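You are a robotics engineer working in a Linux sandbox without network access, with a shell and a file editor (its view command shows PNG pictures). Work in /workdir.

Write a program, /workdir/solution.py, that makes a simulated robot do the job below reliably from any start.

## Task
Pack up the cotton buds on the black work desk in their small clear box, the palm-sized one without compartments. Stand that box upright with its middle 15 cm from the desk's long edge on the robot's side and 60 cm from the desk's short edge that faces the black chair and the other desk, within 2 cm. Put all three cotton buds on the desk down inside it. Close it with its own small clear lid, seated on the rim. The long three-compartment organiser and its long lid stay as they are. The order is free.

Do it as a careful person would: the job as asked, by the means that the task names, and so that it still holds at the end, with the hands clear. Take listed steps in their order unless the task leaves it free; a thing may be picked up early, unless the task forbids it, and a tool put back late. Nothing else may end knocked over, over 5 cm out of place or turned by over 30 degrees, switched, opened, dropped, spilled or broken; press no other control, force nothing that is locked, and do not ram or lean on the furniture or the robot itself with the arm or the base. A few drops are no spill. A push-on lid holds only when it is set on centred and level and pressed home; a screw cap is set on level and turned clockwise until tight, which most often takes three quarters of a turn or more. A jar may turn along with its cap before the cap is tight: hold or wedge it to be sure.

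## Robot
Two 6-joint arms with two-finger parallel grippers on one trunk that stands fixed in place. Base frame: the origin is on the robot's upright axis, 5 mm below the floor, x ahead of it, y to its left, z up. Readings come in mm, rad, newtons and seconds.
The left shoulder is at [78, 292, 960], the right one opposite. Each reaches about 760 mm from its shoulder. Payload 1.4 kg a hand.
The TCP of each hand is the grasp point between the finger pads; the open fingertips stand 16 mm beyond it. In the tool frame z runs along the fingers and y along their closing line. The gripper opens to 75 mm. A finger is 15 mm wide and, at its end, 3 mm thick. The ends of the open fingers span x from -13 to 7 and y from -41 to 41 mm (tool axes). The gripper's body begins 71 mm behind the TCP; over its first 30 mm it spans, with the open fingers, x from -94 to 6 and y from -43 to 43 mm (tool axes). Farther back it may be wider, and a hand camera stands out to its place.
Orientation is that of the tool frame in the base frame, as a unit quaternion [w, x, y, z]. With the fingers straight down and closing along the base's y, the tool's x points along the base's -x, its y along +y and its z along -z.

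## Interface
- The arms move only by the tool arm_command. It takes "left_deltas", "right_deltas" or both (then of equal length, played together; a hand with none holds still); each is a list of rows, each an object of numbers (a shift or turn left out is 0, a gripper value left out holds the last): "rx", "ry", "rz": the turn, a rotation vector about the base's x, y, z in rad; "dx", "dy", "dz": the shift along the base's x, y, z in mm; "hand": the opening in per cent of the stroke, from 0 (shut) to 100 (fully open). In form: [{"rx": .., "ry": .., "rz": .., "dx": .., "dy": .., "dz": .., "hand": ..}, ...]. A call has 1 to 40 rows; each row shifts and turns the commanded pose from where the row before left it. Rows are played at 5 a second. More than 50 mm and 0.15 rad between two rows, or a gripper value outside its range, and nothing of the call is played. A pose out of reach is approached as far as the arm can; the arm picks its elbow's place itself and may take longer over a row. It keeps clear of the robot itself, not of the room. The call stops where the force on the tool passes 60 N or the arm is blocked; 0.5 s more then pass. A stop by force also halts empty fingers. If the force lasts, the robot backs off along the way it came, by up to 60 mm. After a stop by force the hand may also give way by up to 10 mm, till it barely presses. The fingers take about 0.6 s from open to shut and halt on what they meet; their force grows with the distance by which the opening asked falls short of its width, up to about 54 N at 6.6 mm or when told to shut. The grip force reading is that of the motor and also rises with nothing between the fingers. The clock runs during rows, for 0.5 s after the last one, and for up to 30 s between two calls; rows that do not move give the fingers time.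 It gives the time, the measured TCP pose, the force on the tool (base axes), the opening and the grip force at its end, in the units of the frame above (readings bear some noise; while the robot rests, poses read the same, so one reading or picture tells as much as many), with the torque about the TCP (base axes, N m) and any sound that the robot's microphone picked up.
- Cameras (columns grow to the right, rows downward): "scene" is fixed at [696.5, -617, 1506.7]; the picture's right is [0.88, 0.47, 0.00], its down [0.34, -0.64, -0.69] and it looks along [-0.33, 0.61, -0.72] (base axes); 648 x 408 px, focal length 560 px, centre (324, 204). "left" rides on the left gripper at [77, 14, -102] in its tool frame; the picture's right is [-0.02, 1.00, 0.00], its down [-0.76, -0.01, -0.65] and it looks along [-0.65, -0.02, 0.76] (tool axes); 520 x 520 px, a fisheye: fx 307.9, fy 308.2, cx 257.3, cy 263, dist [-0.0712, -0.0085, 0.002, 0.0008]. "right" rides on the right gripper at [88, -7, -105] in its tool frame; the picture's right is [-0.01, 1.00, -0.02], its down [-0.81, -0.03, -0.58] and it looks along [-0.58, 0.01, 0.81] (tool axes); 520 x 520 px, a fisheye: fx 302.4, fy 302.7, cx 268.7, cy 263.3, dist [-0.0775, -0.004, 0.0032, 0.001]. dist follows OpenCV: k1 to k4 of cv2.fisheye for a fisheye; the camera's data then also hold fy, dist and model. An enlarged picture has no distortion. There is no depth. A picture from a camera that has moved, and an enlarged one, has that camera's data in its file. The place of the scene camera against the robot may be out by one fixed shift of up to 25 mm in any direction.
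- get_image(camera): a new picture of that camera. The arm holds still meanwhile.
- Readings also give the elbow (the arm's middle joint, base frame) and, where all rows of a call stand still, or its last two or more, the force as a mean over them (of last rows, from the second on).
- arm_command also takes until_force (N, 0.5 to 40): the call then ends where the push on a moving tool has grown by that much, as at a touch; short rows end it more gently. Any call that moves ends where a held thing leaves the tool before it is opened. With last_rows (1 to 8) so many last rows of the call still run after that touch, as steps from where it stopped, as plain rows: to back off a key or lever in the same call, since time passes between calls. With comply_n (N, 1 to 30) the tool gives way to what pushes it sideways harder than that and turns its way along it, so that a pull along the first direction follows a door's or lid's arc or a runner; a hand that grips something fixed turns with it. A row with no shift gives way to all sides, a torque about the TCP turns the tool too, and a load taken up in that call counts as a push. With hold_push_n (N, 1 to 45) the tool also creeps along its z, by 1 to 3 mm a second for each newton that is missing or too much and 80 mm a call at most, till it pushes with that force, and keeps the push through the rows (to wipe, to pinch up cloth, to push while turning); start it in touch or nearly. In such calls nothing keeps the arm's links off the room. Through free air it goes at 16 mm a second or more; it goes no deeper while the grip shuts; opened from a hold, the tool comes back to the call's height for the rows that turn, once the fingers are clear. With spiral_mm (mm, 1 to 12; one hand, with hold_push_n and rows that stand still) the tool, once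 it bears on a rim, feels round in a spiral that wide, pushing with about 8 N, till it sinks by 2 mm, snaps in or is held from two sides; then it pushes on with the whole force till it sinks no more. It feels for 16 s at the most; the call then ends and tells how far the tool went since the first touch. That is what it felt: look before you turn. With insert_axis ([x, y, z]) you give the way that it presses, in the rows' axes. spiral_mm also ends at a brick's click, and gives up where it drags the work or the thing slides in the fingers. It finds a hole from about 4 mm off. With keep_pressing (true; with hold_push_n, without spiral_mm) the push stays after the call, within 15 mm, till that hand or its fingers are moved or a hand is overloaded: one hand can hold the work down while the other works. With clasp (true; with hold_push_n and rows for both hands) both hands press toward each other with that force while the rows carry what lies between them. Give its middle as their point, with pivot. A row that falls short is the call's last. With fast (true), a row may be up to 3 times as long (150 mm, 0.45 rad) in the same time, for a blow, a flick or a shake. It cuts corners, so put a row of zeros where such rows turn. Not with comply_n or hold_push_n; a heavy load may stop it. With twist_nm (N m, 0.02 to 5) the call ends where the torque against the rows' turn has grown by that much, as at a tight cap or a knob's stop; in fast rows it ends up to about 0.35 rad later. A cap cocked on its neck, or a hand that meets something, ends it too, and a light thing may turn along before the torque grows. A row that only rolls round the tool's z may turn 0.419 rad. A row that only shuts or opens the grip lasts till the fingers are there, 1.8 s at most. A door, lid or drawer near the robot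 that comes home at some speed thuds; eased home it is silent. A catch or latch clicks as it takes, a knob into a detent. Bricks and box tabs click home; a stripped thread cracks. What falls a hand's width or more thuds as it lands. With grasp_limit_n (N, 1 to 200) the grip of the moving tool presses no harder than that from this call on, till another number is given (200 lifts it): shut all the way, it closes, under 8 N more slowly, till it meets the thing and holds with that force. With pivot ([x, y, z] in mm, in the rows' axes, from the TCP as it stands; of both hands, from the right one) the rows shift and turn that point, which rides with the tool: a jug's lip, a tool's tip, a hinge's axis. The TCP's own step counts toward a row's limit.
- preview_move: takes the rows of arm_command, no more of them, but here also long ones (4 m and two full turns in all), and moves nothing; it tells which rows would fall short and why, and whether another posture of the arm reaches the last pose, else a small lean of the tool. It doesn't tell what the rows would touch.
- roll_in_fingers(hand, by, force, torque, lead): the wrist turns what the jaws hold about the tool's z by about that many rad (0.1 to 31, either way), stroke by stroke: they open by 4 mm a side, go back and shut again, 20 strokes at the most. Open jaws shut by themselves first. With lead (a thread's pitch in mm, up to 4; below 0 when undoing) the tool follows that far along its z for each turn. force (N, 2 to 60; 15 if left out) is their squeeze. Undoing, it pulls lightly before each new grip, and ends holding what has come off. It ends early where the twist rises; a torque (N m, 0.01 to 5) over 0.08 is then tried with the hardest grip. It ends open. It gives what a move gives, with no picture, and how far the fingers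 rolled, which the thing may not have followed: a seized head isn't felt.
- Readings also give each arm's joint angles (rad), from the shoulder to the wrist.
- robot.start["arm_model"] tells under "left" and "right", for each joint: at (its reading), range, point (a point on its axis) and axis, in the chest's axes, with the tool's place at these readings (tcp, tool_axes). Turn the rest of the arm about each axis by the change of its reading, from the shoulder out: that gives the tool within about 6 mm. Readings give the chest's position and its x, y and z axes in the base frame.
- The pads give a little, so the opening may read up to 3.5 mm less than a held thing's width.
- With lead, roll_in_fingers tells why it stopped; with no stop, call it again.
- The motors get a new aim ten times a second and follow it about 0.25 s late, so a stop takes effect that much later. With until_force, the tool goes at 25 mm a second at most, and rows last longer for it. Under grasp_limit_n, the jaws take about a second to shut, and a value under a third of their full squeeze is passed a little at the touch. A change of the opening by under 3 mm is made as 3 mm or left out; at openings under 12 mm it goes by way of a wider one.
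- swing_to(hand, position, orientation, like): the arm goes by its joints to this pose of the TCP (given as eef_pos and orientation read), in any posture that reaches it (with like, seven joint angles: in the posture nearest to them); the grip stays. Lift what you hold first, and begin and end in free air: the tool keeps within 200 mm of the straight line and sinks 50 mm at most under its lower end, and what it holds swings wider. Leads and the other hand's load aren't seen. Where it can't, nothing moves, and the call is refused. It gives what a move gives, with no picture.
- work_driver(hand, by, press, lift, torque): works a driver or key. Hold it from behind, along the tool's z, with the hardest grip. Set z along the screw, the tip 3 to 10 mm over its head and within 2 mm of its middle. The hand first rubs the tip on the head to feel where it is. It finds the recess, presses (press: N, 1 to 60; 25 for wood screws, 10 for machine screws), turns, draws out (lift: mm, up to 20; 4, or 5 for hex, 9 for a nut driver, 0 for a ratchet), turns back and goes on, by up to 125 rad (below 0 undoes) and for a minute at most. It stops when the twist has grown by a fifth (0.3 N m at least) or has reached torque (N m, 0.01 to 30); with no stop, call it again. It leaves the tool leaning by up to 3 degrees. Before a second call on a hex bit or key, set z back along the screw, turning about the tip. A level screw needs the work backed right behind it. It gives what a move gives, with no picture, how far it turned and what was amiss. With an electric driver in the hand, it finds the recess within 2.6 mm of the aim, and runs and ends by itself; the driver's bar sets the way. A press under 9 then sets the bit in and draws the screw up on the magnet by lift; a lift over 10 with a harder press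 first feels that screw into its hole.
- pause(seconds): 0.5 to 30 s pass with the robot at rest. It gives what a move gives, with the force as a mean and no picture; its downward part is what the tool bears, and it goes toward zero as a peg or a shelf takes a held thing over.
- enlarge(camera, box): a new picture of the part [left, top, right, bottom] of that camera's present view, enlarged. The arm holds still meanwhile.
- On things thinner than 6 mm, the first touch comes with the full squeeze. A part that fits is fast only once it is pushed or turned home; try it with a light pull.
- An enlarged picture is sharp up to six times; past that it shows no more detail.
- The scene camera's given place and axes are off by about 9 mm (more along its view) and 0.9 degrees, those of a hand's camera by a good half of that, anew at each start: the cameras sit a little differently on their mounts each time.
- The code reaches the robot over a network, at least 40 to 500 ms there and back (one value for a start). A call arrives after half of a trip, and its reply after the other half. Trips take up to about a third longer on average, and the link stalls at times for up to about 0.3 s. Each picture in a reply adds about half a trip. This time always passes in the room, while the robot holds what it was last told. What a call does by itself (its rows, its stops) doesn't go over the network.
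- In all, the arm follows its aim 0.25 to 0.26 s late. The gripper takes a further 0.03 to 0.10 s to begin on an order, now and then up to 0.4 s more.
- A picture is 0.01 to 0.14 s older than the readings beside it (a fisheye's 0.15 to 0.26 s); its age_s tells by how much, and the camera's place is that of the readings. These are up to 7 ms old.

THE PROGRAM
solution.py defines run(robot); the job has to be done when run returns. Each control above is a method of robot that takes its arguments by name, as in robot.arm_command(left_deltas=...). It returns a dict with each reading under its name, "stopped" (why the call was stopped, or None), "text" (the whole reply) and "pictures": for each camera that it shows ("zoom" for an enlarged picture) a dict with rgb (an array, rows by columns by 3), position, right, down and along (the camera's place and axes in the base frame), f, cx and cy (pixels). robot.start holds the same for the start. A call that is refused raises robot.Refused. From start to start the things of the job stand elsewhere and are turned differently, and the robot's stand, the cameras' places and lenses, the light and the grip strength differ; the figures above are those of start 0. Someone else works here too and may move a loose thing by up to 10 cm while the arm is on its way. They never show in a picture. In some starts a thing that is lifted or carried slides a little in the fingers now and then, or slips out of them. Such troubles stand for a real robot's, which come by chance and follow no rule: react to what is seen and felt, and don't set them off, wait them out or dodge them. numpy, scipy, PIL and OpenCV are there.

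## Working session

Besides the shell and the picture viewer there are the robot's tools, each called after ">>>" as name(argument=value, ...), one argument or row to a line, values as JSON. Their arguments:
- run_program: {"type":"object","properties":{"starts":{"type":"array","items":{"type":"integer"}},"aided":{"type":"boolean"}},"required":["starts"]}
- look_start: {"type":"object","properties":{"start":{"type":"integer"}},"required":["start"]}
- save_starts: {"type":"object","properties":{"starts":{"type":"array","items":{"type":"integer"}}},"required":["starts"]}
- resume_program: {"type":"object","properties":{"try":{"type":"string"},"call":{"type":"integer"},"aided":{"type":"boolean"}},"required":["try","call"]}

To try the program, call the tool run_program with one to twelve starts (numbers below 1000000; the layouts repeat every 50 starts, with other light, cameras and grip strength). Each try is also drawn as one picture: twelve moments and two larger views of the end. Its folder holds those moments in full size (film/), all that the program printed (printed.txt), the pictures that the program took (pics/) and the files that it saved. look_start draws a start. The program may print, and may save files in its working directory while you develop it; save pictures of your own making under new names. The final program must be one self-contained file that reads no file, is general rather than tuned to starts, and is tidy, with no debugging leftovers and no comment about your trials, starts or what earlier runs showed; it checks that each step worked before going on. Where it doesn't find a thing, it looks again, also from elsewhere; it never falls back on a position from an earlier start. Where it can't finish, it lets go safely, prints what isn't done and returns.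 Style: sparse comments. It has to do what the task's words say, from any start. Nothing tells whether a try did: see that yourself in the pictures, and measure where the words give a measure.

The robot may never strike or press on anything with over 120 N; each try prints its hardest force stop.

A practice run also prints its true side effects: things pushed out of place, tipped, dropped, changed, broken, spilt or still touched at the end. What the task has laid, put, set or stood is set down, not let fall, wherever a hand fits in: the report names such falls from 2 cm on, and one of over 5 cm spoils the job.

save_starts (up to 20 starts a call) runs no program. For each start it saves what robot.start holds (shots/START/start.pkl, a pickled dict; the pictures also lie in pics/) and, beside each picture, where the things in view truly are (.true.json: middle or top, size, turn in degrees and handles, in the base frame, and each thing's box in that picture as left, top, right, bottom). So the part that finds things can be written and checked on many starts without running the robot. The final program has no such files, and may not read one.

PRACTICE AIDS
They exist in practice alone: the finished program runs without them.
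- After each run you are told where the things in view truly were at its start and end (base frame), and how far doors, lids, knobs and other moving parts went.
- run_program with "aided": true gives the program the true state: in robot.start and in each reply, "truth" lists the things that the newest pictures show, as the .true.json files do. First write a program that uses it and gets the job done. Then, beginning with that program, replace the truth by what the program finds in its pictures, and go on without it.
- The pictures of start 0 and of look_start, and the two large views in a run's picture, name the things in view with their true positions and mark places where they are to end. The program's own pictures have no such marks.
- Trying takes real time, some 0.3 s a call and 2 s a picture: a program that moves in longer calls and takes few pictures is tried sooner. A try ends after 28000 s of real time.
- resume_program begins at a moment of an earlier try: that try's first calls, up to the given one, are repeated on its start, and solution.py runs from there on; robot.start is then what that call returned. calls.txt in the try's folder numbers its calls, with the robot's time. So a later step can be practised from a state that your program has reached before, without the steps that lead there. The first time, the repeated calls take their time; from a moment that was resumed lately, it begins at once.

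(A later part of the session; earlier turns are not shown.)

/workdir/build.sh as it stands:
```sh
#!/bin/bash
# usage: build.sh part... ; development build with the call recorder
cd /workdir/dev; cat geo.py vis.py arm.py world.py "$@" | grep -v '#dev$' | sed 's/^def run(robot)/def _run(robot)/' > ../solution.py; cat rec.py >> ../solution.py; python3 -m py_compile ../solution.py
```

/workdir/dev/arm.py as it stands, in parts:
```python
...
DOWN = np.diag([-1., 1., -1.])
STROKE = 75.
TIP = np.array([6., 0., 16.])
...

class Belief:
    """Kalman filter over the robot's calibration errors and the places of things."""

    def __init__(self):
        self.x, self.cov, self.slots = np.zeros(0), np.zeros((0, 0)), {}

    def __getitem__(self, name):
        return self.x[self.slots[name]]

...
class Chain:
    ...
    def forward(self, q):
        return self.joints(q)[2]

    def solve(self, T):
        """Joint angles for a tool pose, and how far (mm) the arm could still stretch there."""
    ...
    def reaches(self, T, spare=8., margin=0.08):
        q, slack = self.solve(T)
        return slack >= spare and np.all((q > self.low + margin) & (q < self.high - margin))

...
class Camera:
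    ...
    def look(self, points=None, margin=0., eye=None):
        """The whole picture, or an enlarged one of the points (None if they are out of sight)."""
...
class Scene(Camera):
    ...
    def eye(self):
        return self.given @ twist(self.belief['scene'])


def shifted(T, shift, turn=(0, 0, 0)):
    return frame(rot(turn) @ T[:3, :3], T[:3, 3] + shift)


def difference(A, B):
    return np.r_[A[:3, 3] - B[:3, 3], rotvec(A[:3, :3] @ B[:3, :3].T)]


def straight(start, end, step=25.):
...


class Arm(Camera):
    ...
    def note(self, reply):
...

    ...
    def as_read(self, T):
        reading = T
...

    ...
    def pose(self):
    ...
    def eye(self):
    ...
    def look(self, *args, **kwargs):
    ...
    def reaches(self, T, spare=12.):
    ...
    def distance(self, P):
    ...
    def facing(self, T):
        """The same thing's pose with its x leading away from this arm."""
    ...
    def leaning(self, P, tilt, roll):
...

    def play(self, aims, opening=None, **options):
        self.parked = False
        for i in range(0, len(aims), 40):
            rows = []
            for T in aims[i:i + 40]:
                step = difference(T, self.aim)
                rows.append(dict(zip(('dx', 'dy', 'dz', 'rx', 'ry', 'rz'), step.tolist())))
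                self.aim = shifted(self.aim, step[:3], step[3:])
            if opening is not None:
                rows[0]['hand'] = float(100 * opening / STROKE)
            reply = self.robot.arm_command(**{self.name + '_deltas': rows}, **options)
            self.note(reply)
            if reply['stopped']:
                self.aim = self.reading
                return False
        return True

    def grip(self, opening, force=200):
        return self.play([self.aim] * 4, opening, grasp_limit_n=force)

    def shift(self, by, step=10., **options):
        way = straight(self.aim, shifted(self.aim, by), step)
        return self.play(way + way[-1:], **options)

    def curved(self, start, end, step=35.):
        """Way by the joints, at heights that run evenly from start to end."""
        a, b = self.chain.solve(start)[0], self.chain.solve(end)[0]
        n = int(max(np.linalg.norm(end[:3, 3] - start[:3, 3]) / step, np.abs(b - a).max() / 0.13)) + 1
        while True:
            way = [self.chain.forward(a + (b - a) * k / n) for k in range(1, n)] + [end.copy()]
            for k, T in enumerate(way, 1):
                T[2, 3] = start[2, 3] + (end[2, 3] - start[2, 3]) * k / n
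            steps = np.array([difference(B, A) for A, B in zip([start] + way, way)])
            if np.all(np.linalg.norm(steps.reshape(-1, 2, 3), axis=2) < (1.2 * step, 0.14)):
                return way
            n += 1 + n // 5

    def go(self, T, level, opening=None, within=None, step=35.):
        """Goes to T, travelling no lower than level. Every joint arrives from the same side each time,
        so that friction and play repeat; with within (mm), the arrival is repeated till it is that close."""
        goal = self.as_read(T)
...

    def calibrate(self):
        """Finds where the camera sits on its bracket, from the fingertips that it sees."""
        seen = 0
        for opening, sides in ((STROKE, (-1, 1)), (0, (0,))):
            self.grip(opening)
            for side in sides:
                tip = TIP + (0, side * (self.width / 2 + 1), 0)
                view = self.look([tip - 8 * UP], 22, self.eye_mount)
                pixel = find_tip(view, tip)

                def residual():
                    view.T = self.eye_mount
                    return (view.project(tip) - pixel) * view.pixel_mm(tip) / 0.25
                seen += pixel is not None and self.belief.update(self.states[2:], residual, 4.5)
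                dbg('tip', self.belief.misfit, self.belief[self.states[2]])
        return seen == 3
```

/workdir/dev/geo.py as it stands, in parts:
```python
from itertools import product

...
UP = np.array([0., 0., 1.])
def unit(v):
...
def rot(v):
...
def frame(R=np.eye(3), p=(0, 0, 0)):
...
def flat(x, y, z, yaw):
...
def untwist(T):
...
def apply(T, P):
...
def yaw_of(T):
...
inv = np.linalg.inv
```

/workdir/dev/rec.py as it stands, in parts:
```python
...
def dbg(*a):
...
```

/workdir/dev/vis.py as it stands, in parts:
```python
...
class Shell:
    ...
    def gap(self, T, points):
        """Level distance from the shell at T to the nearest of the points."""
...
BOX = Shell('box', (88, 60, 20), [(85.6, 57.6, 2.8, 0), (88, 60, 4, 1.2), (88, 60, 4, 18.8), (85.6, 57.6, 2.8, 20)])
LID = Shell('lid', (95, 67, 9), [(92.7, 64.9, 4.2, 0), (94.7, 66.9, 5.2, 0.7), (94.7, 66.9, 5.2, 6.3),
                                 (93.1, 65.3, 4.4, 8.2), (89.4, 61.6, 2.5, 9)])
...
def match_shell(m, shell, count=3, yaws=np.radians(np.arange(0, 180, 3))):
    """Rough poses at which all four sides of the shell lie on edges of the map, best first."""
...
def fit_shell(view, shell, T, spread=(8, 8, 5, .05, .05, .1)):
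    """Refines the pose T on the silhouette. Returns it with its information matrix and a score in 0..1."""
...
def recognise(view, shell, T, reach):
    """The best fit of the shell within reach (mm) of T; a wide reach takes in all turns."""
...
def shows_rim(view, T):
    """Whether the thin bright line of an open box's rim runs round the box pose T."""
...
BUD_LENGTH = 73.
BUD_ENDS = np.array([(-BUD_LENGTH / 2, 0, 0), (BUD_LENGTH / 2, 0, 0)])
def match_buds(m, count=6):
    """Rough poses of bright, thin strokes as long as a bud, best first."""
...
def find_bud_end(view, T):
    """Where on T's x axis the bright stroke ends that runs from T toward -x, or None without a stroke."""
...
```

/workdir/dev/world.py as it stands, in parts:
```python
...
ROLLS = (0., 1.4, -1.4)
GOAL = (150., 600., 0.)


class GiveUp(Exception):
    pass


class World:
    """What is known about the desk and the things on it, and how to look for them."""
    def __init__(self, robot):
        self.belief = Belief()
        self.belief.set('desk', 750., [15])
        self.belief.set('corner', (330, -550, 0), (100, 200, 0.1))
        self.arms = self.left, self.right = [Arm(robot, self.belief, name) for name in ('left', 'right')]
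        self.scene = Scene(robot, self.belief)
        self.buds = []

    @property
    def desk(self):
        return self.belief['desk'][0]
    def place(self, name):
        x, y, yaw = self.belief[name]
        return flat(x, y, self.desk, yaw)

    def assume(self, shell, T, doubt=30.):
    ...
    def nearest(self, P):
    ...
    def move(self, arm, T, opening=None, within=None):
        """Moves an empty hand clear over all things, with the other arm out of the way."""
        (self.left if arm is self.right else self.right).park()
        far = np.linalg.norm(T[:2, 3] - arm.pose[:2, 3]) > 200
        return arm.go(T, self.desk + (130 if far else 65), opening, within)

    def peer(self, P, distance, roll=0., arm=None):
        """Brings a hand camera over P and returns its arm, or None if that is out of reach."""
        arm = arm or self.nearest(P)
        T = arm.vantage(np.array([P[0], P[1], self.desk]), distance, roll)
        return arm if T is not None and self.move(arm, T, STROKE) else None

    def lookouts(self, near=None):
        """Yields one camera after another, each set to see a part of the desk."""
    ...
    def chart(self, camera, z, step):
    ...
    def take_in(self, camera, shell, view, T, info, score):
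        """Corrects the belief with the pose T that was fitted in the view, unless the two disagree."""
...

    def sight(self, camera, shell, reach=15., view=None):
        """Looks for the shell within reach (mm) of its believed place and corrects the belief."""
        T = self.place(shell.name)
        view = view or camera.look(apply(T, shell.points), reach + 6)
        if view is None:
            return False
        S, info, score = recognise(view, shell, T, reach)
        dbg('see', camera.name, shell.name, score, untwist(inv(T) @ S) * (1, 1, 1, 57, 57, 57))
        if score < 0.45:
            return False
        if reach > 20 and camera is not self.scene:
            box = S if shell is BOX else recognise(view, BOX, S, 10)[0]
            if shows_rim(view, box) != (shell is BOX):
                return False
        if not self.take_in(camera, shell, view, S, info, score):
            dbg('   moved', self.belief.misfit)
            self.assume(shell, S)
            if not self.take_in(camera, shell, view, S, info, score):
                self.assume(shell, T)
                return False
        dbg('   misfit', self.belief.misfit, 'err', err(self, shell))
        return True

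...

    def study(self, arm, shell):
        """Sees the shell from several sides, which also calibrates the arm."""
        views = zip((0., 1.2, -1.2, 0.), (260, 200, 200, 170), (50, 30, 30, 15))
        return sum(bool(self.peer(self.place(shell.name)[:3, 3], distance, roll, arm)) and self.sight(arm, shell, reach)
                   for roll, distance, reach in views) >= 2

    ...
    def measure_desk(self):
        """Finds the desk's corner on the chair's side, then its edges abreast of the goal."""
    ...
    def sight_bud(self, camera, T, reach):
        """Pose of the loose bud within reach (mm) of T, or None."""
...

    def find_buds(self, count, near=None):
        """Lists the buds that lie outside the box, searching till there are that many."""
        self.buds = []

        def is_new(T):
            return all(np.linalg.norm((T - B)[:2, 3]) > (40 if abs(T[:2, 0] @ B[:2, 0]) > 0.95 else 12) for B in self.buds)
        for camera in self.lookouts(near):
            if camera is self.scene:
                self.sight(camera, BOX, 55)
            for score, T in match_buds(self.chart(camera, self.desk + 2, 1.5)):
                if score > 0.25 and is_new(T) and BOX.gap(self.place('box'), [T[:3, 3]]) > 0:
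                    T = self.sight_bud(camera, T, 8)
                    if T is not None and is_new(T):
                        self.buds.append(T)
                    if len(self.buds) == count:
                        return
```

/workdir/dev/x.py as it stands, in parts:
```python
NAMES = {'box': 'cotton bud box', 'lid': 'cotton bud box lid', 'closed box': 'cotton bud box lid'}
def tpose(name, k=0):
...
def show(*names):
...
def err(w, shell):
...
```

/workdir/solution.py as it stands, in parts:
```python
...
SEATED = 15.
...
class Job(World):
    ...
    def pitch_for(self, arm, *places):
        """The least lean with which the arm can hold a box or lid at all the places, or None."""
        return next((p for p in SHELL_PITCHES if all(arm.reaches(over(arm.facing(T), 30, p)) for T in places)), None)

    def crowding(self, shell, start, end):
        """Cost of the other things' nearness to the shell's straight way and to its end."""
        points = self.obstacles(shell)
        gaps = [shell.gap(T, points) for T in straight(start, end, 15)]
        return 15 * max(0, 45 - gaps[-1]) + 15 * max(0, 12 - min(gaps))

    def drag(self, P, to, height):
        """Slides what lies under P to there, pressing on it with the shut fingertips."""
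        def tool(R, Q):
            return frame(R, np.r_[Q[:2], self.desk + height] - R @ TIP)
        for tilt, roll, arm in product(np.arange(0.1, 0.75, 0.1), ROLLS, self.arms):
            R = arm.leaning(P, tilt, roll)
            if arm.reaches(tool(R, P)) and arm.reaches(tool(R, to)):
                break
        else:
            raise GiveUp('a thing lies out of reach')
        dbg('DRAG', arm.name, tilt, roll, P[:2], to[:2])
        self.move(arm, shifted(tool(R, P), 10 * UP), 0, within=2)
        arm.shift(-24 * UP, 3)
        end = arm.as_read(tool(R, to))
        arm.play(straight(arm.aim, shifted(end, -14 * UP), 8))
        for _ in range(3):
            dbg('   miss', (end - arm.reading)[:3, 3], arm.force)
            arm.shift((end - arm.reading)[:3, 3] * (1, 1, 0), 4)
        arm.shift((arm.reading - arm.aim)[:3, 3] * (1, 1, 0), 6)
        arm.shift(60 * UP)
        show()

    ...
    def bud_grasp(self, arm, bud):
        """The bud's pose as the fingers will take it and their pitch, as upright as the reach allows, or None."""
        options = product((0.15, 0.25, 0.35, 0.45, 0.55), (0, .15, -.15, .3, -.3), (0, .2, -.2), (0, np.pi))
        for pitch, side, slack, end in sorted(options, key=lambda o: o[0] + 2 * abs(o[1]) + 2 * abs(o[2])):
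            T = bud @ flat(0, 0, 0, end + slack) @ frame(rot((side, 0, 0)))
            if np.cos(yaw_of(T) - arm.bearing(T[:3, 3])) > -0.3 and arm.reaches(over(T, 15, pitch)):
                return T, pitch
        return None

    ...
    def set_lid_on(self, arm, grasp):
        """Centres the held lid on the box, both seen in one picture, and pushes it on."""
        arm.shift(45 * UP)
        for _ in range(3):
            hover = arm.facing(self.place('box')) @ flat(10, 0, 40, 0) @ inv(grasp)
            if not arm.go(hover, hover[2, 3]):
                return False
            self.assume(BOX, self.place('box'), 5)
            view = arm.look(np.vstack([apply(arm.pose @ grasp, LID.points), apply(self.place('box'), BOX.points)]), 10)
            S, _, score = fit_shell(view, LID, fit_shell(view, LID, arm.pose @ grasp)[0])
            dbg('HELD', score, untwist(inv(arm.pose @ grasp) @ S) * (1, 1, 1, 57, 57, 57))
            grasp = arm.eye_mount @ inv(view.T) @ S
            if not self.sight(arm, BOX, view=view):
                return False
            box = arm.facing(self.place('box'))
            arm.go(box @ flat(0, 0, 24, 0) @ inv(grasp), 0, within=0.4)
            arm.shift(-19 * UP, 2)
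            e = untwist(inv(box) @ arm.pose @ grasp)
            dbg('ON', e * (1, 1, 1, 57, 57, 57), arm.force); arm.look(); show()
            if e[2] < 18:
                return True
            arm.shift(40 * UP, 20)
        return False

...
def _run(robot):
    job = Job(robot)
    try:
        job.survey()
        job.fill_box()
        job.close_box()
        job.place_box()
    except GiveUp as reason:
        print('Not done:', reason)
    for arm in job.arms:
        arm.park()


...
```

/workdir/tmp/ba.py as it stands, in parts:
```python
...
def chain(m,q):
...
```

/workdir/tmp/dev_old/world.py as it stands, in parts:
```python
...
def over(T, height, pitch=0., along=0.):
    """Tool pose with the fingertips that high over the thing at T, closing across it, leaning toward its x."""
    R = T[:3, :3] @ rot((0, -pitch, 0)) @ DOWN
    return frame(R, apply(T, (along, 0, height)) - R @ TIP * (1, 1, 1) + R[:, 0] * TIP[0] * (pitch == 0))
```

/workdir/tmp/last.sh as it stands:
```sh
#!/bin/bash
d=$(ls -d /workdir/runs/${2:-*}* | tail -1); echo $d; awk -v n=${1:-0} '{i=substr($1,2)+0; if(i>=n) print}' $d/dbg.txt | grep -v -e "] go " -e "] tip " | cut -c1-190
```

```bash
cd /workdir && grep -n -e '^\[11[1-4]\]' runs/018_start13/dbg.txt | cut -c1-260; tmp/last.sh 40 018_start0 | cut -c1-190 | sed 's/np.float[0-9]*//g' | head -90; sed -n 108,118p runs/018_start13/calls.txt
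```

```text
153:[111] go [-1.41  1.67 -6.55] [ 0.51 -0.44 -0.18]
154:[112] see left box 0.84 [-0.23  0.43  0.45 -0.76  0.38 -0.21]
155:[112]    misfit 0.84 err [ 0.6  -2.9  -1.69 -0.32]
156:[112] TRUE bud [378.0, -88.0, 755.0] -1.0 0 [753.0, 757.0]
157:[112] TRUE bud [379.0, -102.0, 755.0] 0.0 0 [753.0, 757.0]
158:[112] TRUE bud [379.0, -113.0, 755.0] 179.0 0 [753.0, 757.0]
159:[112] TRUE bud box [376.0, -100.0, 759.0] 0.0 0 [749.0, 769.0]
160:[113] REACH left hand out of reach, approached as far as the arm can: row 3 (row 3: the arm can't take that pose from this posture; short by 10.0 mm and 0.0 rad)
161:[113] go [-136.75  576.95   81.98] [10.01 18.22 51.  ]
162:[114] REACH right hand out of reach, approached as far as the arm can: row 15 (row 15: the arm would meet the other arm; short by 24.0 mm and 0.017 rad)
163:[114] go [ 12.37  81.4  -43.64] [ 2.69 -0.94  4.28]
/workdir/runs/018_start0
[41] bud scene 1.0 ((74.75), (2.3240185), (0.2094273), (148.29974)) [ 4.93 -6.26]
[42] bud scene 1.0 ((74.0), (2.625271), (0.2106911), (99.15518)) [ 1.73 -1.6 ]
[43] bud scene 1.0 ((74.5), (2.689958), (0.21754225), (134.08957)) [ 4.5  -4.86]
[45] bud right 1.0 ((74.75), (2.4634917), (0.19404905), (114.153275)) [ 1.68 -1.79]
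[45] PICK right 0.15 [ 0.  0. -0.] 0.0
[47] bud right 0.0 ((55.25), (0.7399843), (-0.018514097), (113.111664)) [  2.89 -10.05]
[47] bud right 0.0 ((65.25), (0.5928435), (-0.013391048), (23.583717)) [-34.42   5.92]
[47] bud right 0.0 ((114.25), (4.570389), (-0.039563328), (15.638336)) [-32.78 -30.17]
[47] bud right 0.0 ((55.0), (0.7561731), (-0.016988248), (113.17166)) [  2.9 -10.1]
[50] bud right 1.0 ((74.5), (2.469697), (0.21180885), (128.89684)) [ 0.89 -2.15]
[51] bud right 0.0 ((114.25), (0.59309393), (-0.021639317), (54.90561)) [-37.02 -81.96]
[51] bud right 0.0 ((105.25), (0.9452217), (-0.0128980875), (56.333023)) [-38.16 -57.2 ]
[51] bud right 0.0  
[51] bud right 0.0 ((114.25), (0.584058), (-0.012516499), (57.608315)) [-37.87 -63.46]
[52] bud right 0.0 ((105.25), (0.96599984), (-0.014609069), (53.995026)) [-38.18 -57.2 ]
[52] bud right 0.0 ((114.25), (0.7146079), (0.02169457), (51.31841)) [-40.65  -8.38]
[52] bud right 0.0  
[52] bud right 0.0 ((107.5), (0.86327815), (-0.014448702), (55.097347)) [-38.13 -58.28]
[53] bud right 0.0 ((114.25), (1.0874707), (-0.08594915), (42.544403)) [ -34.24 -143.48]
[53] bud right 0.0  
[53] bud right 0.0 ((114.25), (0.60754997), (-0.06757501), (39.7011)) [ -35.25 -120.95]
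[53] bud right 0.0 ((114.25), (0.65199924), (-0.028581053), (38.60537)) [-41.47 130.04]
[54] bud right 0.0 ((114.25), (0.91958034), (0.009992689), (28.723083)) [-37.49  39.54]
[54] bud right 0.0  
[54] bud right 0.0  
[54] bud right 0.0 ((114.25), (0.8594222), (0.012697101), (28.700943)) [-36.98  28.04]
[55] bud right 0.0 ((114.25), (0.45561698), (-0.023886174), (29.92609)) [ -30.55 -117.96]
[55] bud right 0.0 ((114.25), (1.7256391), (-0.0042605996), (19.208076)) [-31.92 -86.49]
[55] bud right 0.0  
[55] bud right 0.0 ((114.25), (0.8557475), (-0.02949652), (23.032555)) [ -31.09 -105.46]
[59] see scene box 0.68 [-0.16  0.34  0.5   0.09  0.17 -0.05]
[59]    misfit 0.28 err [ 1.48 -1.73 -1.56 -0.62]
[61] bud scene 1.0 ((75.0), (2.3455424), (0.20742714), (148.64879)) [ 4.72 -6.2 ]
[62] bud scene 1.0 ((74.5), (2.6625667), (0.21756946), (136.51929)) [ 4.38 -4.71]
[64] bud right 1.0 ((74.75), (2.5014298), (0.19404742), (108.31671)) [ 1.14 -1.8 ]
[64] PICK right 0.15 [0. 0. 0.] 0.0
[66] bud right 1.0 ((75.5), (1.6603674), (0.20040497), (114.092224)) [ 0.59 -0.25]
[66] PICK right 0.15 [ 0.  0. -0.] 0.0
[68] bud right 1.0 ((75.25), (1.5165455), (0.19235075), (111.67515)) [ 1.1  -0.14]
[68]    off [-0.01 -0.53  0.  ]
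[69]    down [-0.66 -0.43 -2.14] [0.  0.2 5.9]
[71]    width 1.5
[71] TRUE bud [407.0, 264.0, 757.0] -177.0 0 [755.0, 759.0]
[71] TRUE bud [409.0, -31.0, 776.0] -77.0 8 [773.0, 778.0]
[71] TRUE bud [514.0, 349.0, 757.0] 104.0 0 [755.0, 759.0]
[72]    stick 111.44 33.68
[72]    end -39.25
[74] see right box 0.82 [-1.09 -0.08  0.2  -0.12 -0.68 -0.01]
[74]    misfit 1.26 err [ 2.22 -1.71 -1.43 -0.63]
[75]    stick 115.92 45.19
[75]    end -39.0
[77]    in [  0.5   -0.56 -20.31] [-0.1  0.6  5.5]
[81] see right box 0.85 [ 0.81 -1.44  0.2  -0.08 -0.16 -0.17]
[81]    misfit 1.38 err [ 2.23 -2.37 -1.36 -0.64]
[81] TRUE bud [407.0, 264.0, 757.0] -177.0 0 [755.0, 759.0]
[81] TRUE bud [477.0, -127.0, 761.0] -177.0 0 [759.0, 763.0]
[81] TRUE bud [514.0, 349.0, 757.0] 104.0 0 [755.0, 759.0]
[81] TRUE bud box [475.0, -126.0, 765.0] 4.0 0 [755.0, 775.0]
[81] BRING right left [ 477.23 -128.37] [451.95  -5.59]
[83] see right box 0.86 [ 0.02  0.19  0.44  0.03 -0.05 -0.1 ]
[83]    rim 0.19
[83]    misfit 0.71 err [ 2.29 -2.38 -1.34 -0.64]
[85] see right box 0.81 [-0.55  0.13 -0.07  0.07 -0.15 -0.1 ]
[85]    misfit 0.61 err [ 2.49 -2.39 -1.41 -0.63]
[90] TAKE box right 0.1 59.7 [ 1.07 -0.69 18.36] [3.5 1.1 4. ]
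[95] TRUE bud box [449.0, -4.0, 765.0] 3.0 0 [755.0, 775.0]
[95] TRUE bud box lid [588.0, -124.0, 760.0] -56.0 0 [755.0, 764.0]
[97] see right box 0.84 [-0.48 -0.55  0.89  0.37  0.06  0.12]
[97]    rim 0.24
[97]    misfit 0.76 err [ 2.29 -2.11 -1.41 -0.37]
[100] see left box 0.79 [ 0.15 -0.35  1.41 -1.14  0.38 -0.14]
[100]    rim 0.23
[100]    misfit 0.62 err [ 2.45 -1.64 -1.05 -0.38]
[102] see left box 0.8 [ 0.18  1.81 -0.72  0.   -0.31 -0.14]
[102]    rim 0.16
[102]    misfit 0.97 err [ 2.15 -0.63 -1.05 -0.33]
[104] see left box 0.73 [-1.96  0.02  2.2  -0.01  0.53  0.13]
[104]    rim 0.24
[104]    misfit 1.61 err [ 1.65 -0.75 -0.96 -0.41]
[106] see left box 0.78 [ 1.09 -0.65 -0.23 -0.73  0.05  0.02]
[106]    misfit 1.01 err [ 1.74 -0.71 -1.16 -0.41]
[108] bud left 1.0 ((74.25), (2.6525757), (0.18889138), (110.074394)) [ 0.73 -0.61]
[108] PICK left 0.15 [ 0.  0. -0.] 0.0
[110] bud left 1.0 ((73.75), (2.0344114), (0.1927894), (114.59562)) [ 0.32 -0.88]
[110] PICK left 0.15 [0. 0. 0.] 0.0
[112] bud left 0.0  
[112] bud left 0.0  
[112] bud left 0.0  
[112] bud left 0.0  
108 293.1 s arm_command
109 294.9 s arm_command
110 297.2 s arm_command
111 301.9 s arm_command
112 302.4 s enlarge
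113 304.5 s arm_command
114 308.4 s arm_command
115 308.7 s enlarge
116 311.6 s arm_command
117 312.0 s enlarge
118 314.1 s arm_command
```

```bash
cd /workdir && python3 - <<'E'
s=open('dev/arm.py').read()
a=s.index("    def play(self, aims"); b=s.index("    def calibrate(self)")
s=s[:a]+'''    def play(self, aims, opening=None, **options):
        self.parked = False
        for i in range(0, len(aims), 40):
            rows = []
            for T in aims[i:i + 40]:
                step = difference(T, self.aim)
                rows.append(dict(zip(('dx', 'dy', 'dz', 'rx', 'ry', 'rz'), step.tolist())))
                self.aim = shifted(self.aim, step[:3], step[3:])
            if opening is not None:
                rows[0]['hand'] = float(100 * opening / STROKE)
            reply = self.robot.arm_command(**{self.name + '_deltas': rows}, **options)
            self.note(reply)
            if reply['stopped'] or 'out of reach' in reply['text']:
                self.aim = self.reading
                raise Setback(reply['stopped'] or 'a pose was out of reach')

    def grip(self, opening, force=200):
        self.play([self.aim] * 4, opening, grasp_limit_n=force)

    def shift(self, by, step=10.):
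        way = straight(self.aim, self.eased(shifted(self.aim, by)), step)
        self.play(way + way[-1:])

    def eased(self, aim):
        """The aim, drawn in as far as the arm needs."""
        inward = np.r_[unit(self.chain.base - aim[:2, 3]), 0]
        options = (shifted(aim, inward * d) for d in range(0, 120, 3))
        return next((T for T in options if self.chain.reaches(shifted(T, 10 * UP), 2, 0.02)), aim)

    def curved(self, start, end, step=35.):
        """Way by the joints, at heights that run evenly from start to end."""
        a, b = self.chain.solve(start)[0], self.chain.solve(end)[0]
        n = int(max(np.linalg.norm(end[:3, 3] - start[:3, 3]) / step, np.abs(b - a).max() / 0.13)) + 1
        while True:
            way = [self.chain.forward(a + (b - a) * k / n) for k in range(1, n)] + [end.copy()]
            for k, T in enumerate(way, 1):
                T[2, 3] = start[2, 3] + (end[2, 3] - start[2, 3]) * k / n
            steps = np.array([difference(B, A) for A, B in zip([start] + way, way)])
            if np.all(np.linalg.norm(steps.reshape(-1, 2, 3), axis=2) < (1.2 * step, 0.14)):
                return way
            if n > 200:
                raise Setback('no way was found')
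            n += 1 + n // 5

    def go(self, T, level=0., opening=None, within=None, step=35.):
        """Goes to T, travelling no lower than level. Every joint arrives from the same side each time,
        so that friction and play repeat; with within (mm), the arrival is repeated till it is that close."""
        goal = self.as_read(T)
        level += goal[2, 3] - T[2, 3]
        above = self.eased(shifted(goal, UP * max(20, level - goal[2, 3])))
        lead = self.chain.forward(self.chain.solve(above)[0] + self.LEAD)
        for _ in range(6 if within else 1):
            risen = self.eased(shifted(self.aim, UP * max(0, level - self.aim[2, 3])))
            way = straight(self.aim, risen, step) + self.curved(risen, lead, step) + [lead]
            way += straight(lead, above, 8) + [above] + straight(above, shifted(goal, UP * 8), step)
            self.play(way + straight(way[-1], goal, 3) + [goal], opening)
            self.aim = self.reading
            error = np.linalg.norm(difference(goal, self.reading) * (1, 1, .3, 20, 20, 40))
            dbg('go', difference(goal, self.reading)[:3], error)
            if not within or error < within:
                return
        if error > within + 3:
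            raise Setback('the hand did not get to its place')

    def park(self):
        if not self.parked:
            self.go(frame(DOWN, (250, self.side * 450, 1000)), 890, STROKE)
            self.parked = True

'''+s[b:]
s=s.replace('''class Belief:''','''class Setback(Exception):
    """A step went wrong; the job may go on after a fresh look."""


class GiveUp(Exception):
    """The job cannot go on."""


class Belief:''')
open('dev/arm.py','w').write(s)

s=open('dev/world.py').read()
s=s.replace('''class GiveUp(Exception):
    pass


''','')
s=s.replace("GOAL = (150., 600., 0.)\n","GOAL = (150., 600., 0.)\nSEATED = 15.\n")
s=s.replace('''        self.buds = []

    @property''','''        self.buds = []
        self.lid_lifted, self.lid_rest = False, np.eye(4)

    @property''')
s=s.replace('''        return flat(x, y, self.desk, yaw)
''','''        return flat(x, y, self.desk, yaw) @ (self.lid_rest if name == 'lid' else np.eye(4))
''')
s=s.replace("        return arm.go(T, self.desk + (130 if far else 65), opening, within)","        arm.go(T, self.desk + (130 if far else 65), opening, within)")
s=s.replace('''        return arm if T is not None and self.move(arm, T, STROKE) else None
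''','''        if T is None:
            return None
        self.move(arm, T, STROKE)
        return arm
''')
a=s.index("    def sight(self"); b=s.index("    def study(")
s=s[:a]+'''    def sight(self, camera, shell, reach=15., view=None, unknown=False):
        """Looks for the shell within reach (mm) of its believed place and corrects the belief."""
        T = self.place(shell.name)
        view = view or camera.look(apply(T, shell.points), reach + 6)
        if view is None:
            return False
        heights = (0, SEATED + 1) if shell is LID and self.lid_lifted else (0,)
        fits = [recognise(view, shell, flat(*T[:2, 3], self.desk + h, yaw_of(T)), reach) for h in heights]
        S, info, score = max(fits, key=lambda fit: fit[2])
        rest = inv(flat(*S[:2, 3], self.desk, yaw_of(S))) @ S
        raised = len(heights) > 1 and rest[2, 3] > 6
        dbg('see', camera.name, shell.name, score, (S - T)[:2, 3], untwist(rest)[2:5] * (1, 57, 57))
        if score < 0.45:
            return False
        if unknown and not raised:
            box = S if shell is BOX else recognise(view, BOX, S, 10)[0]
            if shows_rim(view, box) != (shell is BOX):
                return False
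        if shell is LID:
            self.lid_rest = rest if raised else np.eye(4)
        if raised or S[:2, 0] @ T[:2, 0] < 0 or not self.take_in(camera, shell, view, S, info, score):
            dbg('   moved', self.belief.misfit)
            self.assume(shell, S)
            if not raised and not self.take_in(camera, shell, view, S, info, score):
                self.assume(shell, T)
                return False
        dbg('   misfit', self.belief.misfit, 'err', err(self, shell))
        return True

    def inspect(self, shell, distance, reach, arm=None, unknown=False):
        P = self.place(shell.name)[:3, 3]
        cameras = (self.peer(P, distance, roll, arm) for roll in ROLLS)
        return any(camera and self.sight(camera, shell, reach, unknown=unknown) for camera in cameras)

    def find(self, shell):
        """Searches the desk for the shell till a hand's camera confirms it."""
        near = self.place(shell.name)[:3, 3] if shell.name in self.belief else None
        refuted = []
        for camera in self.lookouts(near):
            for score, T in match_shell(self.chart(camera, self.desk, 2.5), shell, 4):
                dbg('cand', camera.name, shell.name, score, T[:2, 3], np.degrees(yaw_of(T)))
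                if score > 0.5 and sum(np.linalg.norm(T[:2, 3] - P) < 35 for P in refuted) < 2:
                    self.assume(shell, T, 50)
                    if self.inspect(shell, 280, 55, unknown=True):
                        return
                    refuted.append(T[:2, 3])
        raise GiveUp(f'the {shell.name} was not found')

    def locate(self, shell, arm=None):
        """Takes a close look at the shell, after a search if it is gone."""
        if not self.inspect(shell, 190, 30, arm):
            self.find(shell)
            self.inspect(shell, 190, 30)

'''+s[b:]
a=s.index("    def find_buds(")
s=s[:a]+'''    def find_buds(self, count, near=None):
        """Searches till that many buds are known to lie outside the box."""
        def is_new(T):
            return all(np.linalg.norm((T - B)[:2, 3]) > (30 if abs(T[:2, 0] @ B[:2, 0]) > 0.95 else 12) for B in self.buds)
        for camera in self.lookouts(near):
            if camera is self.scene:
                self.sight(camera, BOX, 55)
            for score, T in match_buds(self.chart(camera, self.desk + 2, 1.5)):
                if score > 0.25 and is_new(T) and BOX.gap(self.place('box'), [T[:3, 3]]) > 0:
                    dbg('budcand', score, T[:2, 3])
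                    T = self.sight_bud(camera, T, 8)
                    if T is not None and is_new(T):
                        self.buds.append(T)
                    if len(self.buds) >= count:
                        return
'''
open('dev/world.py','w').write(s)
E
cat > dev/job.py <<'E'
from world import *  #dev


FLOOR = 4.
SLOTS = (0., 12., -12.)
BUD_OPENING = 22.
SHELL_PITCHES = (0.1, 0.2, 0.3)


def over(T, height, pitch):
    """Tool pose with the fingertips that high over the thing at T, closing across it, leaning toward its x."""
    R = T[:3, :3] @ rot((0, -pitch, 0)) @ DOWN
    return frame(R, apply(T, (-4, 0, height)) - R @ TIP)


class Job(World):
    def __init__(self, robot):
        super().__init__(robot)
        self.held, self.lost_at, self.packed, self.studied = None, None, 0, []

    def persist(self, step, tries):
        """Repeats the step till it reports its aim as reached."""
        trouble = 'it took too many tries'
        for _ in range(tries):
            try:
                self.put_back()
                if step():
                    return
            except Setback as setback:
                trouble = setback
                dbg('SETBACK', setback)
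        raise GiveUp(trouble)

    def survey(self):
        for arm in self.arms:
            for turn in (0, 0.3, -0.3):
                arm.go(frame(rot(UP * turn) @ rot((0, -1.1, 0)) @ DOWN, (480, arm.side * 330, 1100)), 950)
                if arm.calibrate():
                    break
            arm.park()
        self.find(BOX)
        self.acquaint(self.nearest(self.place('box')[:3, 3]))
        self.measure_desk()
        self.find(LID)
        return True

    def acquaint(self, arm):
        if arm not in self.studied:
            if not self.study(arm, BOX):
                self.find(BOX)
                raise Setback('the box was moved')
            self.studied.append(arm)

    def spots(self):
        corner = self.place('corner')
        return [corner @ flat(x, y, 0, 0) for x in range(70, 215, 20) for y in range(200, 900, 20)]

    def pitch_for(self, arm, *places):
        """The least lean with which the arm can hold a box or lid at all the places, or None."""
        return next((p for p in SHELL_PITCHES if all(arm.reaches(over(arm.facing(T), 30, p)) for T in places)), None)

    def crowding(self, shell, start, end):
        """Cost of the other things' nearness to the shell's straight way and to its end."""
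        other = LID if shell is BOX else BOX
        points = np.vstack([apply(self.place(other.name), other.footprint)]
                           + [apply(T, np.linspace(*BUD_ENDS, 5)) for T in self.buds])
        gaps = np.array([shell.gap(T, points) for T in straight(start, end, 15)])
        return 15 * max(0, 45 - gaps[-1]) + 8 * np.maximum(0, 12 - gaps).sum()

    def drag(self, P, to):
        """Slides the thing whose top is at P till that point is over to, pressing with the shut fingertips."""
        to = np.r_[to[:2], P[2]]
        for tilt, roll, arm in product(np.arange(0.1, 0.75, 0.1), ROLLS, self.arms):
            R = arm.leaning(P, tilt, roll)
            start, end = (frame(R, Q - R @ TIP) for Q in (P, to))
            if arm.reaches(start) and arm.reaches(end):
                break
        else:
            raise GiveUp('a thing lies out of reach')
        dbg('DRAG', arm.name, tilt, roll, P[:2], to[:2])
        self.move(arm, shifted(start, 10 * UP), 0, within=2)
        arm.shift(-24 * UP, 3)
        end = arm.as_read(end)
        arm.play(straight(arm.aim, shifted(end, -14 * UP), 8))
        for _ in range(3):
            dbg('   miss', (end - arm.reading)[:3, 3], arm.force)
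            arm.shift((end - arm.reading)[:3, 3] * (1, 1, 0), 4)
        arm.shift((arm.reading - arm.aim)[:3, 3] * (1, 1, 0), 6)
        arm.shift(60 * UP)
        show()

    def fetch(self, shell, arm):
        """Drags the shell to a free place where the arm can grasp it."""
        T = self.place(shell.name)
        ends = [flat(*S[:3, 3], yaw_of(T)) for S in self.spots() if 330 < arm.distance(S[:3, 3]) < 480]
        end = min(ends, key=lambda S: np.linalg.norm(S - T) + self.crowding(shell, T, S))
        hold = unit(end[:3, 3] - T[:3, 3]) * 18 + 9 * UP if shell is LID else FLOOR * UP
        self.drag(T[:3, 3] + hold, end[:3, 3] + hold)
        self.assume(shell, end)

    def close_on(self, arm, force, opening):
        self.held = arm, arm.pose, opening
        arm.grip(0, force)

    def let_go(self, arm, opening):
        arm.grip(opening)
        self.held = None
        arm.shift(55 * UP)

    def put_back(self):
        """Sets what a hand may still hold down where it was taken up."""
        if self.held:
            arm, origin, opening = self.held
            arm.go(shifted(origin, 6 * UP), origin[2, 3] + 40)
            arm.shift(-8 * UP, 2)
            self.let_go(arm, opening)

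    def take(self, shell, arm, pitch):
        """Grasps the shell across its width and returns its pose in the tool's frame."""
        def level():
            T = arm.facing(self.place(shell.name))
            return flat(*T[:3, 3], yaw_of(T))
        self.move(arm, over(level(), 45, pitch), STROKE)
        if not self.sight(arm, shell):
            raise Setback(f'the {shell.name} was moved')
        T = level()
        arm.go(over(T, shell.size[2] + 6, pitch), within=1.2)
        arm.shift(-(shell.size[2] + 8) * UP, 2)
        self.close_on(arm, 12, STROKE)
        dbg('TAKE', shell.name, arm.name, pitch, arm.width, untwist(inv(T) @ arm.pose)[:3], arm.force)
        if abs(arm.width - shell.size[1] + 1) > 3:
            self.let_go(arm, STROKE)
            raise Setback(f'the fingers missed the {shell.name}')
        return inv(arm.pose) @ T

    def bring_box(self, user):
        """Carries the box to a free place near the goal at which that arm can work."""
        self.locate(BOX)
        T = self.place('box')
        arm = self.nearest(T[:3, 3])
        if not self.pitch_for(arm, T):
            self.fetch(BOX, arm)
        else:
            spots = sorted(self.spots(), key=lambda S: np.linalg.norm(S[:3, 3] - self.goal) + self.crowding(BOX, S, S))
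            spots = islice((S for S in spots if self.pitch_for(arm, S) and self.pitch_for(user, S)), 25)
            end = min(spots, key=lambda S: np.linalg.norm(S[:3, 3] - self.goal) + self.crowding(BOX, T, S)
                      + 400 * max(self.pitch_for(a, S) or 0.5 for a in self.arms))
            dbg('BRING', arm.name, user.name, T[:2, 3], end[:2, 3])
            grasp = self.take(BOX, arm, self.pitch_for(arm, T, end))
            tool = shifted(arm.facing(end), 6 * UP) @ inv(grasp)
            try:
                arm.shift(35 * UP)
                arm.go(tool, step=20)
                arm.shift(-14 * UP, 2)
            finally:
                self.assume(BOX, arm.pose @ grasp)
            self.let_go(arm, STROKE)
        show()
        self.locate(BOX)

    def bud_grasp(self, arm, bud):
        """The bud's pose as the fingers will take it and their pitch, as upright as the reach allows, or None."""
        options = product((0.15, 0.25, 0.35, 0.45, 0.55), (0, .15, -.15, .3, -.3), (0, .2, -.2), (0, np.pi))
        for pitch, side, slack, end in sorted(options, key=lambda o: o[0] + 2 * abs(o[1]) + 2 * abs(o[2])):
            T = arm.facing(bud) @ flat(0, 0, 0, end + slack) @ frame(rot((side, 0, 0)))
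            if arm.reaches(over(T, 15, pitch)) and arm.reaches(over(arm.facing(self.place('box')), 30, pitch)):
                return T, pitch
        return None

    def pick_bud(self, arm, bud):
        """Grasps and lifts the bud; returns its pose in the tool's frame."""
        for height, reach in ((35, 25), (8, 8)):
            plan = self.bud_grasp(arm, bud)
            if plan is None:
                raise Setback('a bud lies out of reach')
            T, pitch = plan
            dbg('PICK', arm.name, pitch, np.degrees(untwist(inv(arm.facing(bud)) @ T)[3:]))
            self.move(arm, shifted(over(T, -2, pitch), height * UP), BUD_OPENING, within=1.5 if height < 10 else None)
            bud = self.sight_bud(arm, bud, reach)
            if bud is None:
                raise Setback('a bud was moved')
        dbg('   off', untwist(inv(T) @ bud)[:3])
        arm.shift(-14 * UP, 2)
        dbg('   down', untwist(inv(over(T, -2, pitch)) @ arm.pose)[:3], arm.force)
        self.close_on(arm, 8, BUD_OPENING)
        arm.shift(50 * UP)
        dbg('   width', arm.width); show('cotton bud')
        return self.centre_bud(arm, inv(over(np.eye(4), -2, pitch)))

    def centre_bud(self, arm, grasp):
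        """Corrects the grasp by where the held bud's near end is seen."""
        T = arm.pose @ grasp
        end = find_bud_end(arm.look(apply(T, [(-50, 0, 0), (-10, 0, 0)]), 10), T)
        dbg('   end', end)
        if end is None:
            raise Setback('the bud is not in the fingers')
        return grasp @ flat(end + BUD_LENGTH / 2 + 0.7, 0, 0, 0)

    def lay_bud(self, arm, grasp):
        box = arm.facing(self.place('box'))
        hover = box @ flat(0, 52 * np.sign(apply(inv(box), np.r_[arm.chain.base, 0])[1]), 36, 0) @ inv(grasp)
        arm.go(shifted(hover, -14 * UP), hover[2, 3] + 6)
        if not self.sight(arm, BOX):
            raise Setback('the box was moved')
        grasp = self.centre_bud(arm, grasp)
        slot = arm.facing(self.place('box')) @ flat(-1.5, SLOTS[self.packed], 26, 0)
        arm.go(slot @ inv(grasp), hover[2, 3] + 12, within=1.2)
        arm.shift(-24 * UP, 3)
        dbg('   in', untwist(inv(slot) @ arm.pose @ grasp)[:3], arm.force)
        self.let_go(arm, 13)
        self.packed += 1

    def fill_box(self):
        """Puts one more bud in; true once all three are there."""
        self.locate(BOX); show('cotton bud', 'cotton bud box')
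        if self.packed == 3:
            return True
        if len(self.buds) < 3 - self.packed:
            self.find_buds(3 - self.packed, self.lost_at)
        if not self.buds:
            raise GiveUp('a bud was not found')
        box = self.place('box')
        pairs = [(arm, k) for k, bud in enumerate(self.buds) for arm in self.arms
                 if arm.distance(bud[:3, 3]) < 500 or arm is self.nearest(bud[:3, 3])]
        arm, k = min(pairs, key=lambda p: p[0].distance(self.buds[p[1]][:3, 3]) + 999 * (not self.pitch_for(p[0], box)))
        if not self.pitch_for(arm, box):
            self.bring_box(arm)
        self.acquaint(arm)
        bud = self.buds.pop(k)
        self.lost_at = bud[:3, 3]
        bud = self.peer(bud[:3, 3], 220, 0, arm) and self.sight_bud(arm, bud, 40)
        if bud is None:
            raise Setback('a bud was moved')
        try:
            self.lay_bud(arm, self.pick_bud(arm, bud))
        finally:
            self.lost_at = arm.pose[:3, 3]
        return False

    def set_lid_on(self, arm, grasp):
        """Centres the held lid on the box, both seen in one picture, and pushes it on."""
        arm.shift((self.desk + 45 - (arm.pose @ grasp)[2, 3]) * UP)
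        for _ in range(3):
            hover = arm.facing(self.place('box')) @ flat(10, 0, 38, 0) @ inv(grasp)
            arm.go(hover, hover[2, 3])
            self.assume(BOX, self.place('box'), 5)
            view = arm.look(np.vstack([apply(arm.pose @ grasp, LID.points), apply(self.place('box'), BOX.points)]), 10)
            S, _, score = fit_shell(view, LID, fit_shell(view, LID, arm.pose @ grasp)[0])
            dbg('HELD', score, untwist(inv(arm.pose @ grasp) @ S) * (1, 1, 1, 57, 57, 57))
            grasp = arm.eye_mount @ inv(view.T) @ S
            if not self.sight(arm, BOX, view=view):
                raise Setback('the box was moved')
            box = arm.facing(self.place('box'))
            arm.go(box @ flat(0, 0, 24, 0) @ inv(grasp), within=0.4)
            arm.shift(-19 * UP, 2)
            e = untwist(inv(box) @ arm.pose @ grasp)
            dbg('ON', e * (1, 1, 1, 57, 57, 57), arm.force); show()
            if e[2] < 18:
                break
            arm.shift(40 * UP, 20)

    def press_lid(self, arm):
        T = arm.facing(self.place('lid'))
        T = flat(*T[:2, 3], self.desk, yaw_of(T))
        self.move(arm, over(T, 38, self.pitch_for(arm, T) or 0.4), 30, within=2)
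        arm.shift(-74 * UP, 4)
        dbg('PRESS', untwist(inv(T) @ arm.pose)[:3], arm.force)
        arm.shift(110 * UP)

    def close_box(self):
        """Sets the lid on and presses it home; true if it is then seen to be seated."""
        self.locate(LID)
        lid = self.place('lid')
        arm = self.nearest(lid[:3, 3])
        if lid[2, 3] < self.desk + 6:
            self.locate(BOX)
            if not self.pitch_for(arm, self.place('box')):
                self.bring_box(arm)
            self.acquaint(arm)
        pitch = self.pitch_for(arm, lid, self.place('box'))
        if not pitch or lid[2, 2] < np.cos(0.15):
            self.fetch(LID, arm)
            return False
        grasp = self.take(LID, arm, pitch)
        self.lid_lifted = True
        try:
            self.set_lid_on(arm, grasp)
        finally:
            self.assume(LID, arm.pose @ grasp)
        self.let_go(arm, STROKE)
        self.locate(LID, arm); show()
        self.press_lid(arm)
        self.locate(LID, arm); show()
        return self.seated()

    def seated(self):
        return abs(self.lid_rest[2, 3] - SEATED) < 2.2 and self.lid_rest[2, 2] > np.cos(0.03)

    def place_box(self):
        P = self.place('lid')[:3, 3]
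        dbg('GOAL', P - self.goal, err(self, None))
        if np.linalg.norm((P - self.goal)[:2]) < 7:
            return True
        self.drag(P + LID.size[2] * UP, self.goal)
        self.assume(LID, frame(self.place('lid')[:3, :3], self.goal))
        self.locate(LID)
        return False


def run(robot):
    job = Job(robot)
    try:
        job.persist(job.survey, 3)
        job.persist(job.fill_box, 8)
        job.persist(job.close_box, 5)
        job.persist(job.place_box, 5)
    except GiveUp as reason:
        print('Not done:', reason)
    job.put_back()
    for arm in job.arms:
        arm.park()
E
sed -i 's/from itertools import product/from itertools import islice, product/' dev/geo.py; sed -i "s/\[:160\])/[:260])/" dev/rec.py
./build.sh x.py job.py
```

```text
(no output)
```

>>> run_program(
  starts=[13,0],
  aided=true,
)

```text
start 13: the program ran to its end; ended at 469 s after 163 calls; force stops 0; side effects: none; picture: runs/019_start13/film.png
truly, at the start (base frame, mm): cotton bud box middle [376.0, -102.0, 759.0], turned 0.0 degrees; work desk top [660.0, 67.0, 749.0], turned -91.0 degrees; cotton bud middle [460.0, 134.0, 751.0], turned -8.0 degrees; cotton bud middle [363.0, 76.0, 751.0], turned -82.0 degrees; cotton bud middle [529.0, 320.0, 751.0], turned -154.0 degrees; cotton bud box lid middle [521.0, -116.0, 753.0], turned -32.0 degrees; practice tile middle [566.0, 402.0, 754.0], turned -25.0 degrees
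truly, at the end (base frame, mm): cotton bud box middle [456.0, 60.0, 759.0], turned 3.0 degrees; work desk top [660.0, 67.0, 749.0], turned -91.0 degrees; cotton bud middle [455.0, 73.0, 755.0], turned 2.0 degrees; cotton bud middle [453.0, 64.0, 755.0], turned 2.0 degrees; cotton bud middle [457.0, 47.0, 755.0], turned -178.0 degrees; cotton bud box lid middle [457.0, 60.0, 768.0], turned 3.0 degrees; practice tile middle [566.0, 402.0, 754.0], turned -25.0 degrees; sixty second key middle [626.0, 522.0, 839.0], slid to -0.0 (shut 0.0, open 2.0); thirty second key middle [627.0, 606.0, 839.0], slid to -0.0 (shut 0.0, open 2.0)
truly, parts that move: sixty second key slides from 0 (shut) to 2 (open) mm: -0 at the start, -0 to -0 on the way, -0 at the end; thirty second key slides from 0 (shut) to 2 (open) mm: -0 at the start, -0 to -0 on the way, -0 at the end

start 0: the program ran to its end; ended at 451 s after 172 calls; force stops 0; side effects: none; picture: runs/019_start0/film.png
truly, at the start (base frame, mm): cotton bud box middle [475.0, -127.0, 765.0], turned 4.0 degrees; work desk top [731.0, 139.0, 755.0], turned -87.0 degrees; cotton bud middle [407.0, 264.0, 757.0], turned -177.0 degrees; cotton bud middle [415.0, -27.0, 757.0], turned -77.0 degrees; cotton bud middle [514.0, 349.0, 757.0], turned 104.0 degrees; cotton bud box lid middle [588.0, -124.0, 760.0], turned -56.0 degrees
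truly, at the end (base frame, mm): cotton bud box middle [448.0, -7.0, 765.0], turned 3.0 degrees; work desk top [731.0, 139.0, 755.0], turned -87.0 degrees; cotton bud middle [407.0, 264.0, 757.0], turned -177.0 degrees; cotton bud middle [449.0, -7.0, 761.0], turned -177.0 degrees; cotton bud middle [514.0, 349.0, 757.0], turned 104.0 degrees; cotton bud box lid middle [588.0, -124.0, 760.0], turned -56.0 degrees; practice tile middle [598.0, 455.0, 760.0], turned 40.0 degrees
truly, parts that move: sixty second key slides from 0 (shut) to 2 (open) mm: -0 at the start, -0 to -0 on the way, -0 at the end
Not done: a bud was moved
```

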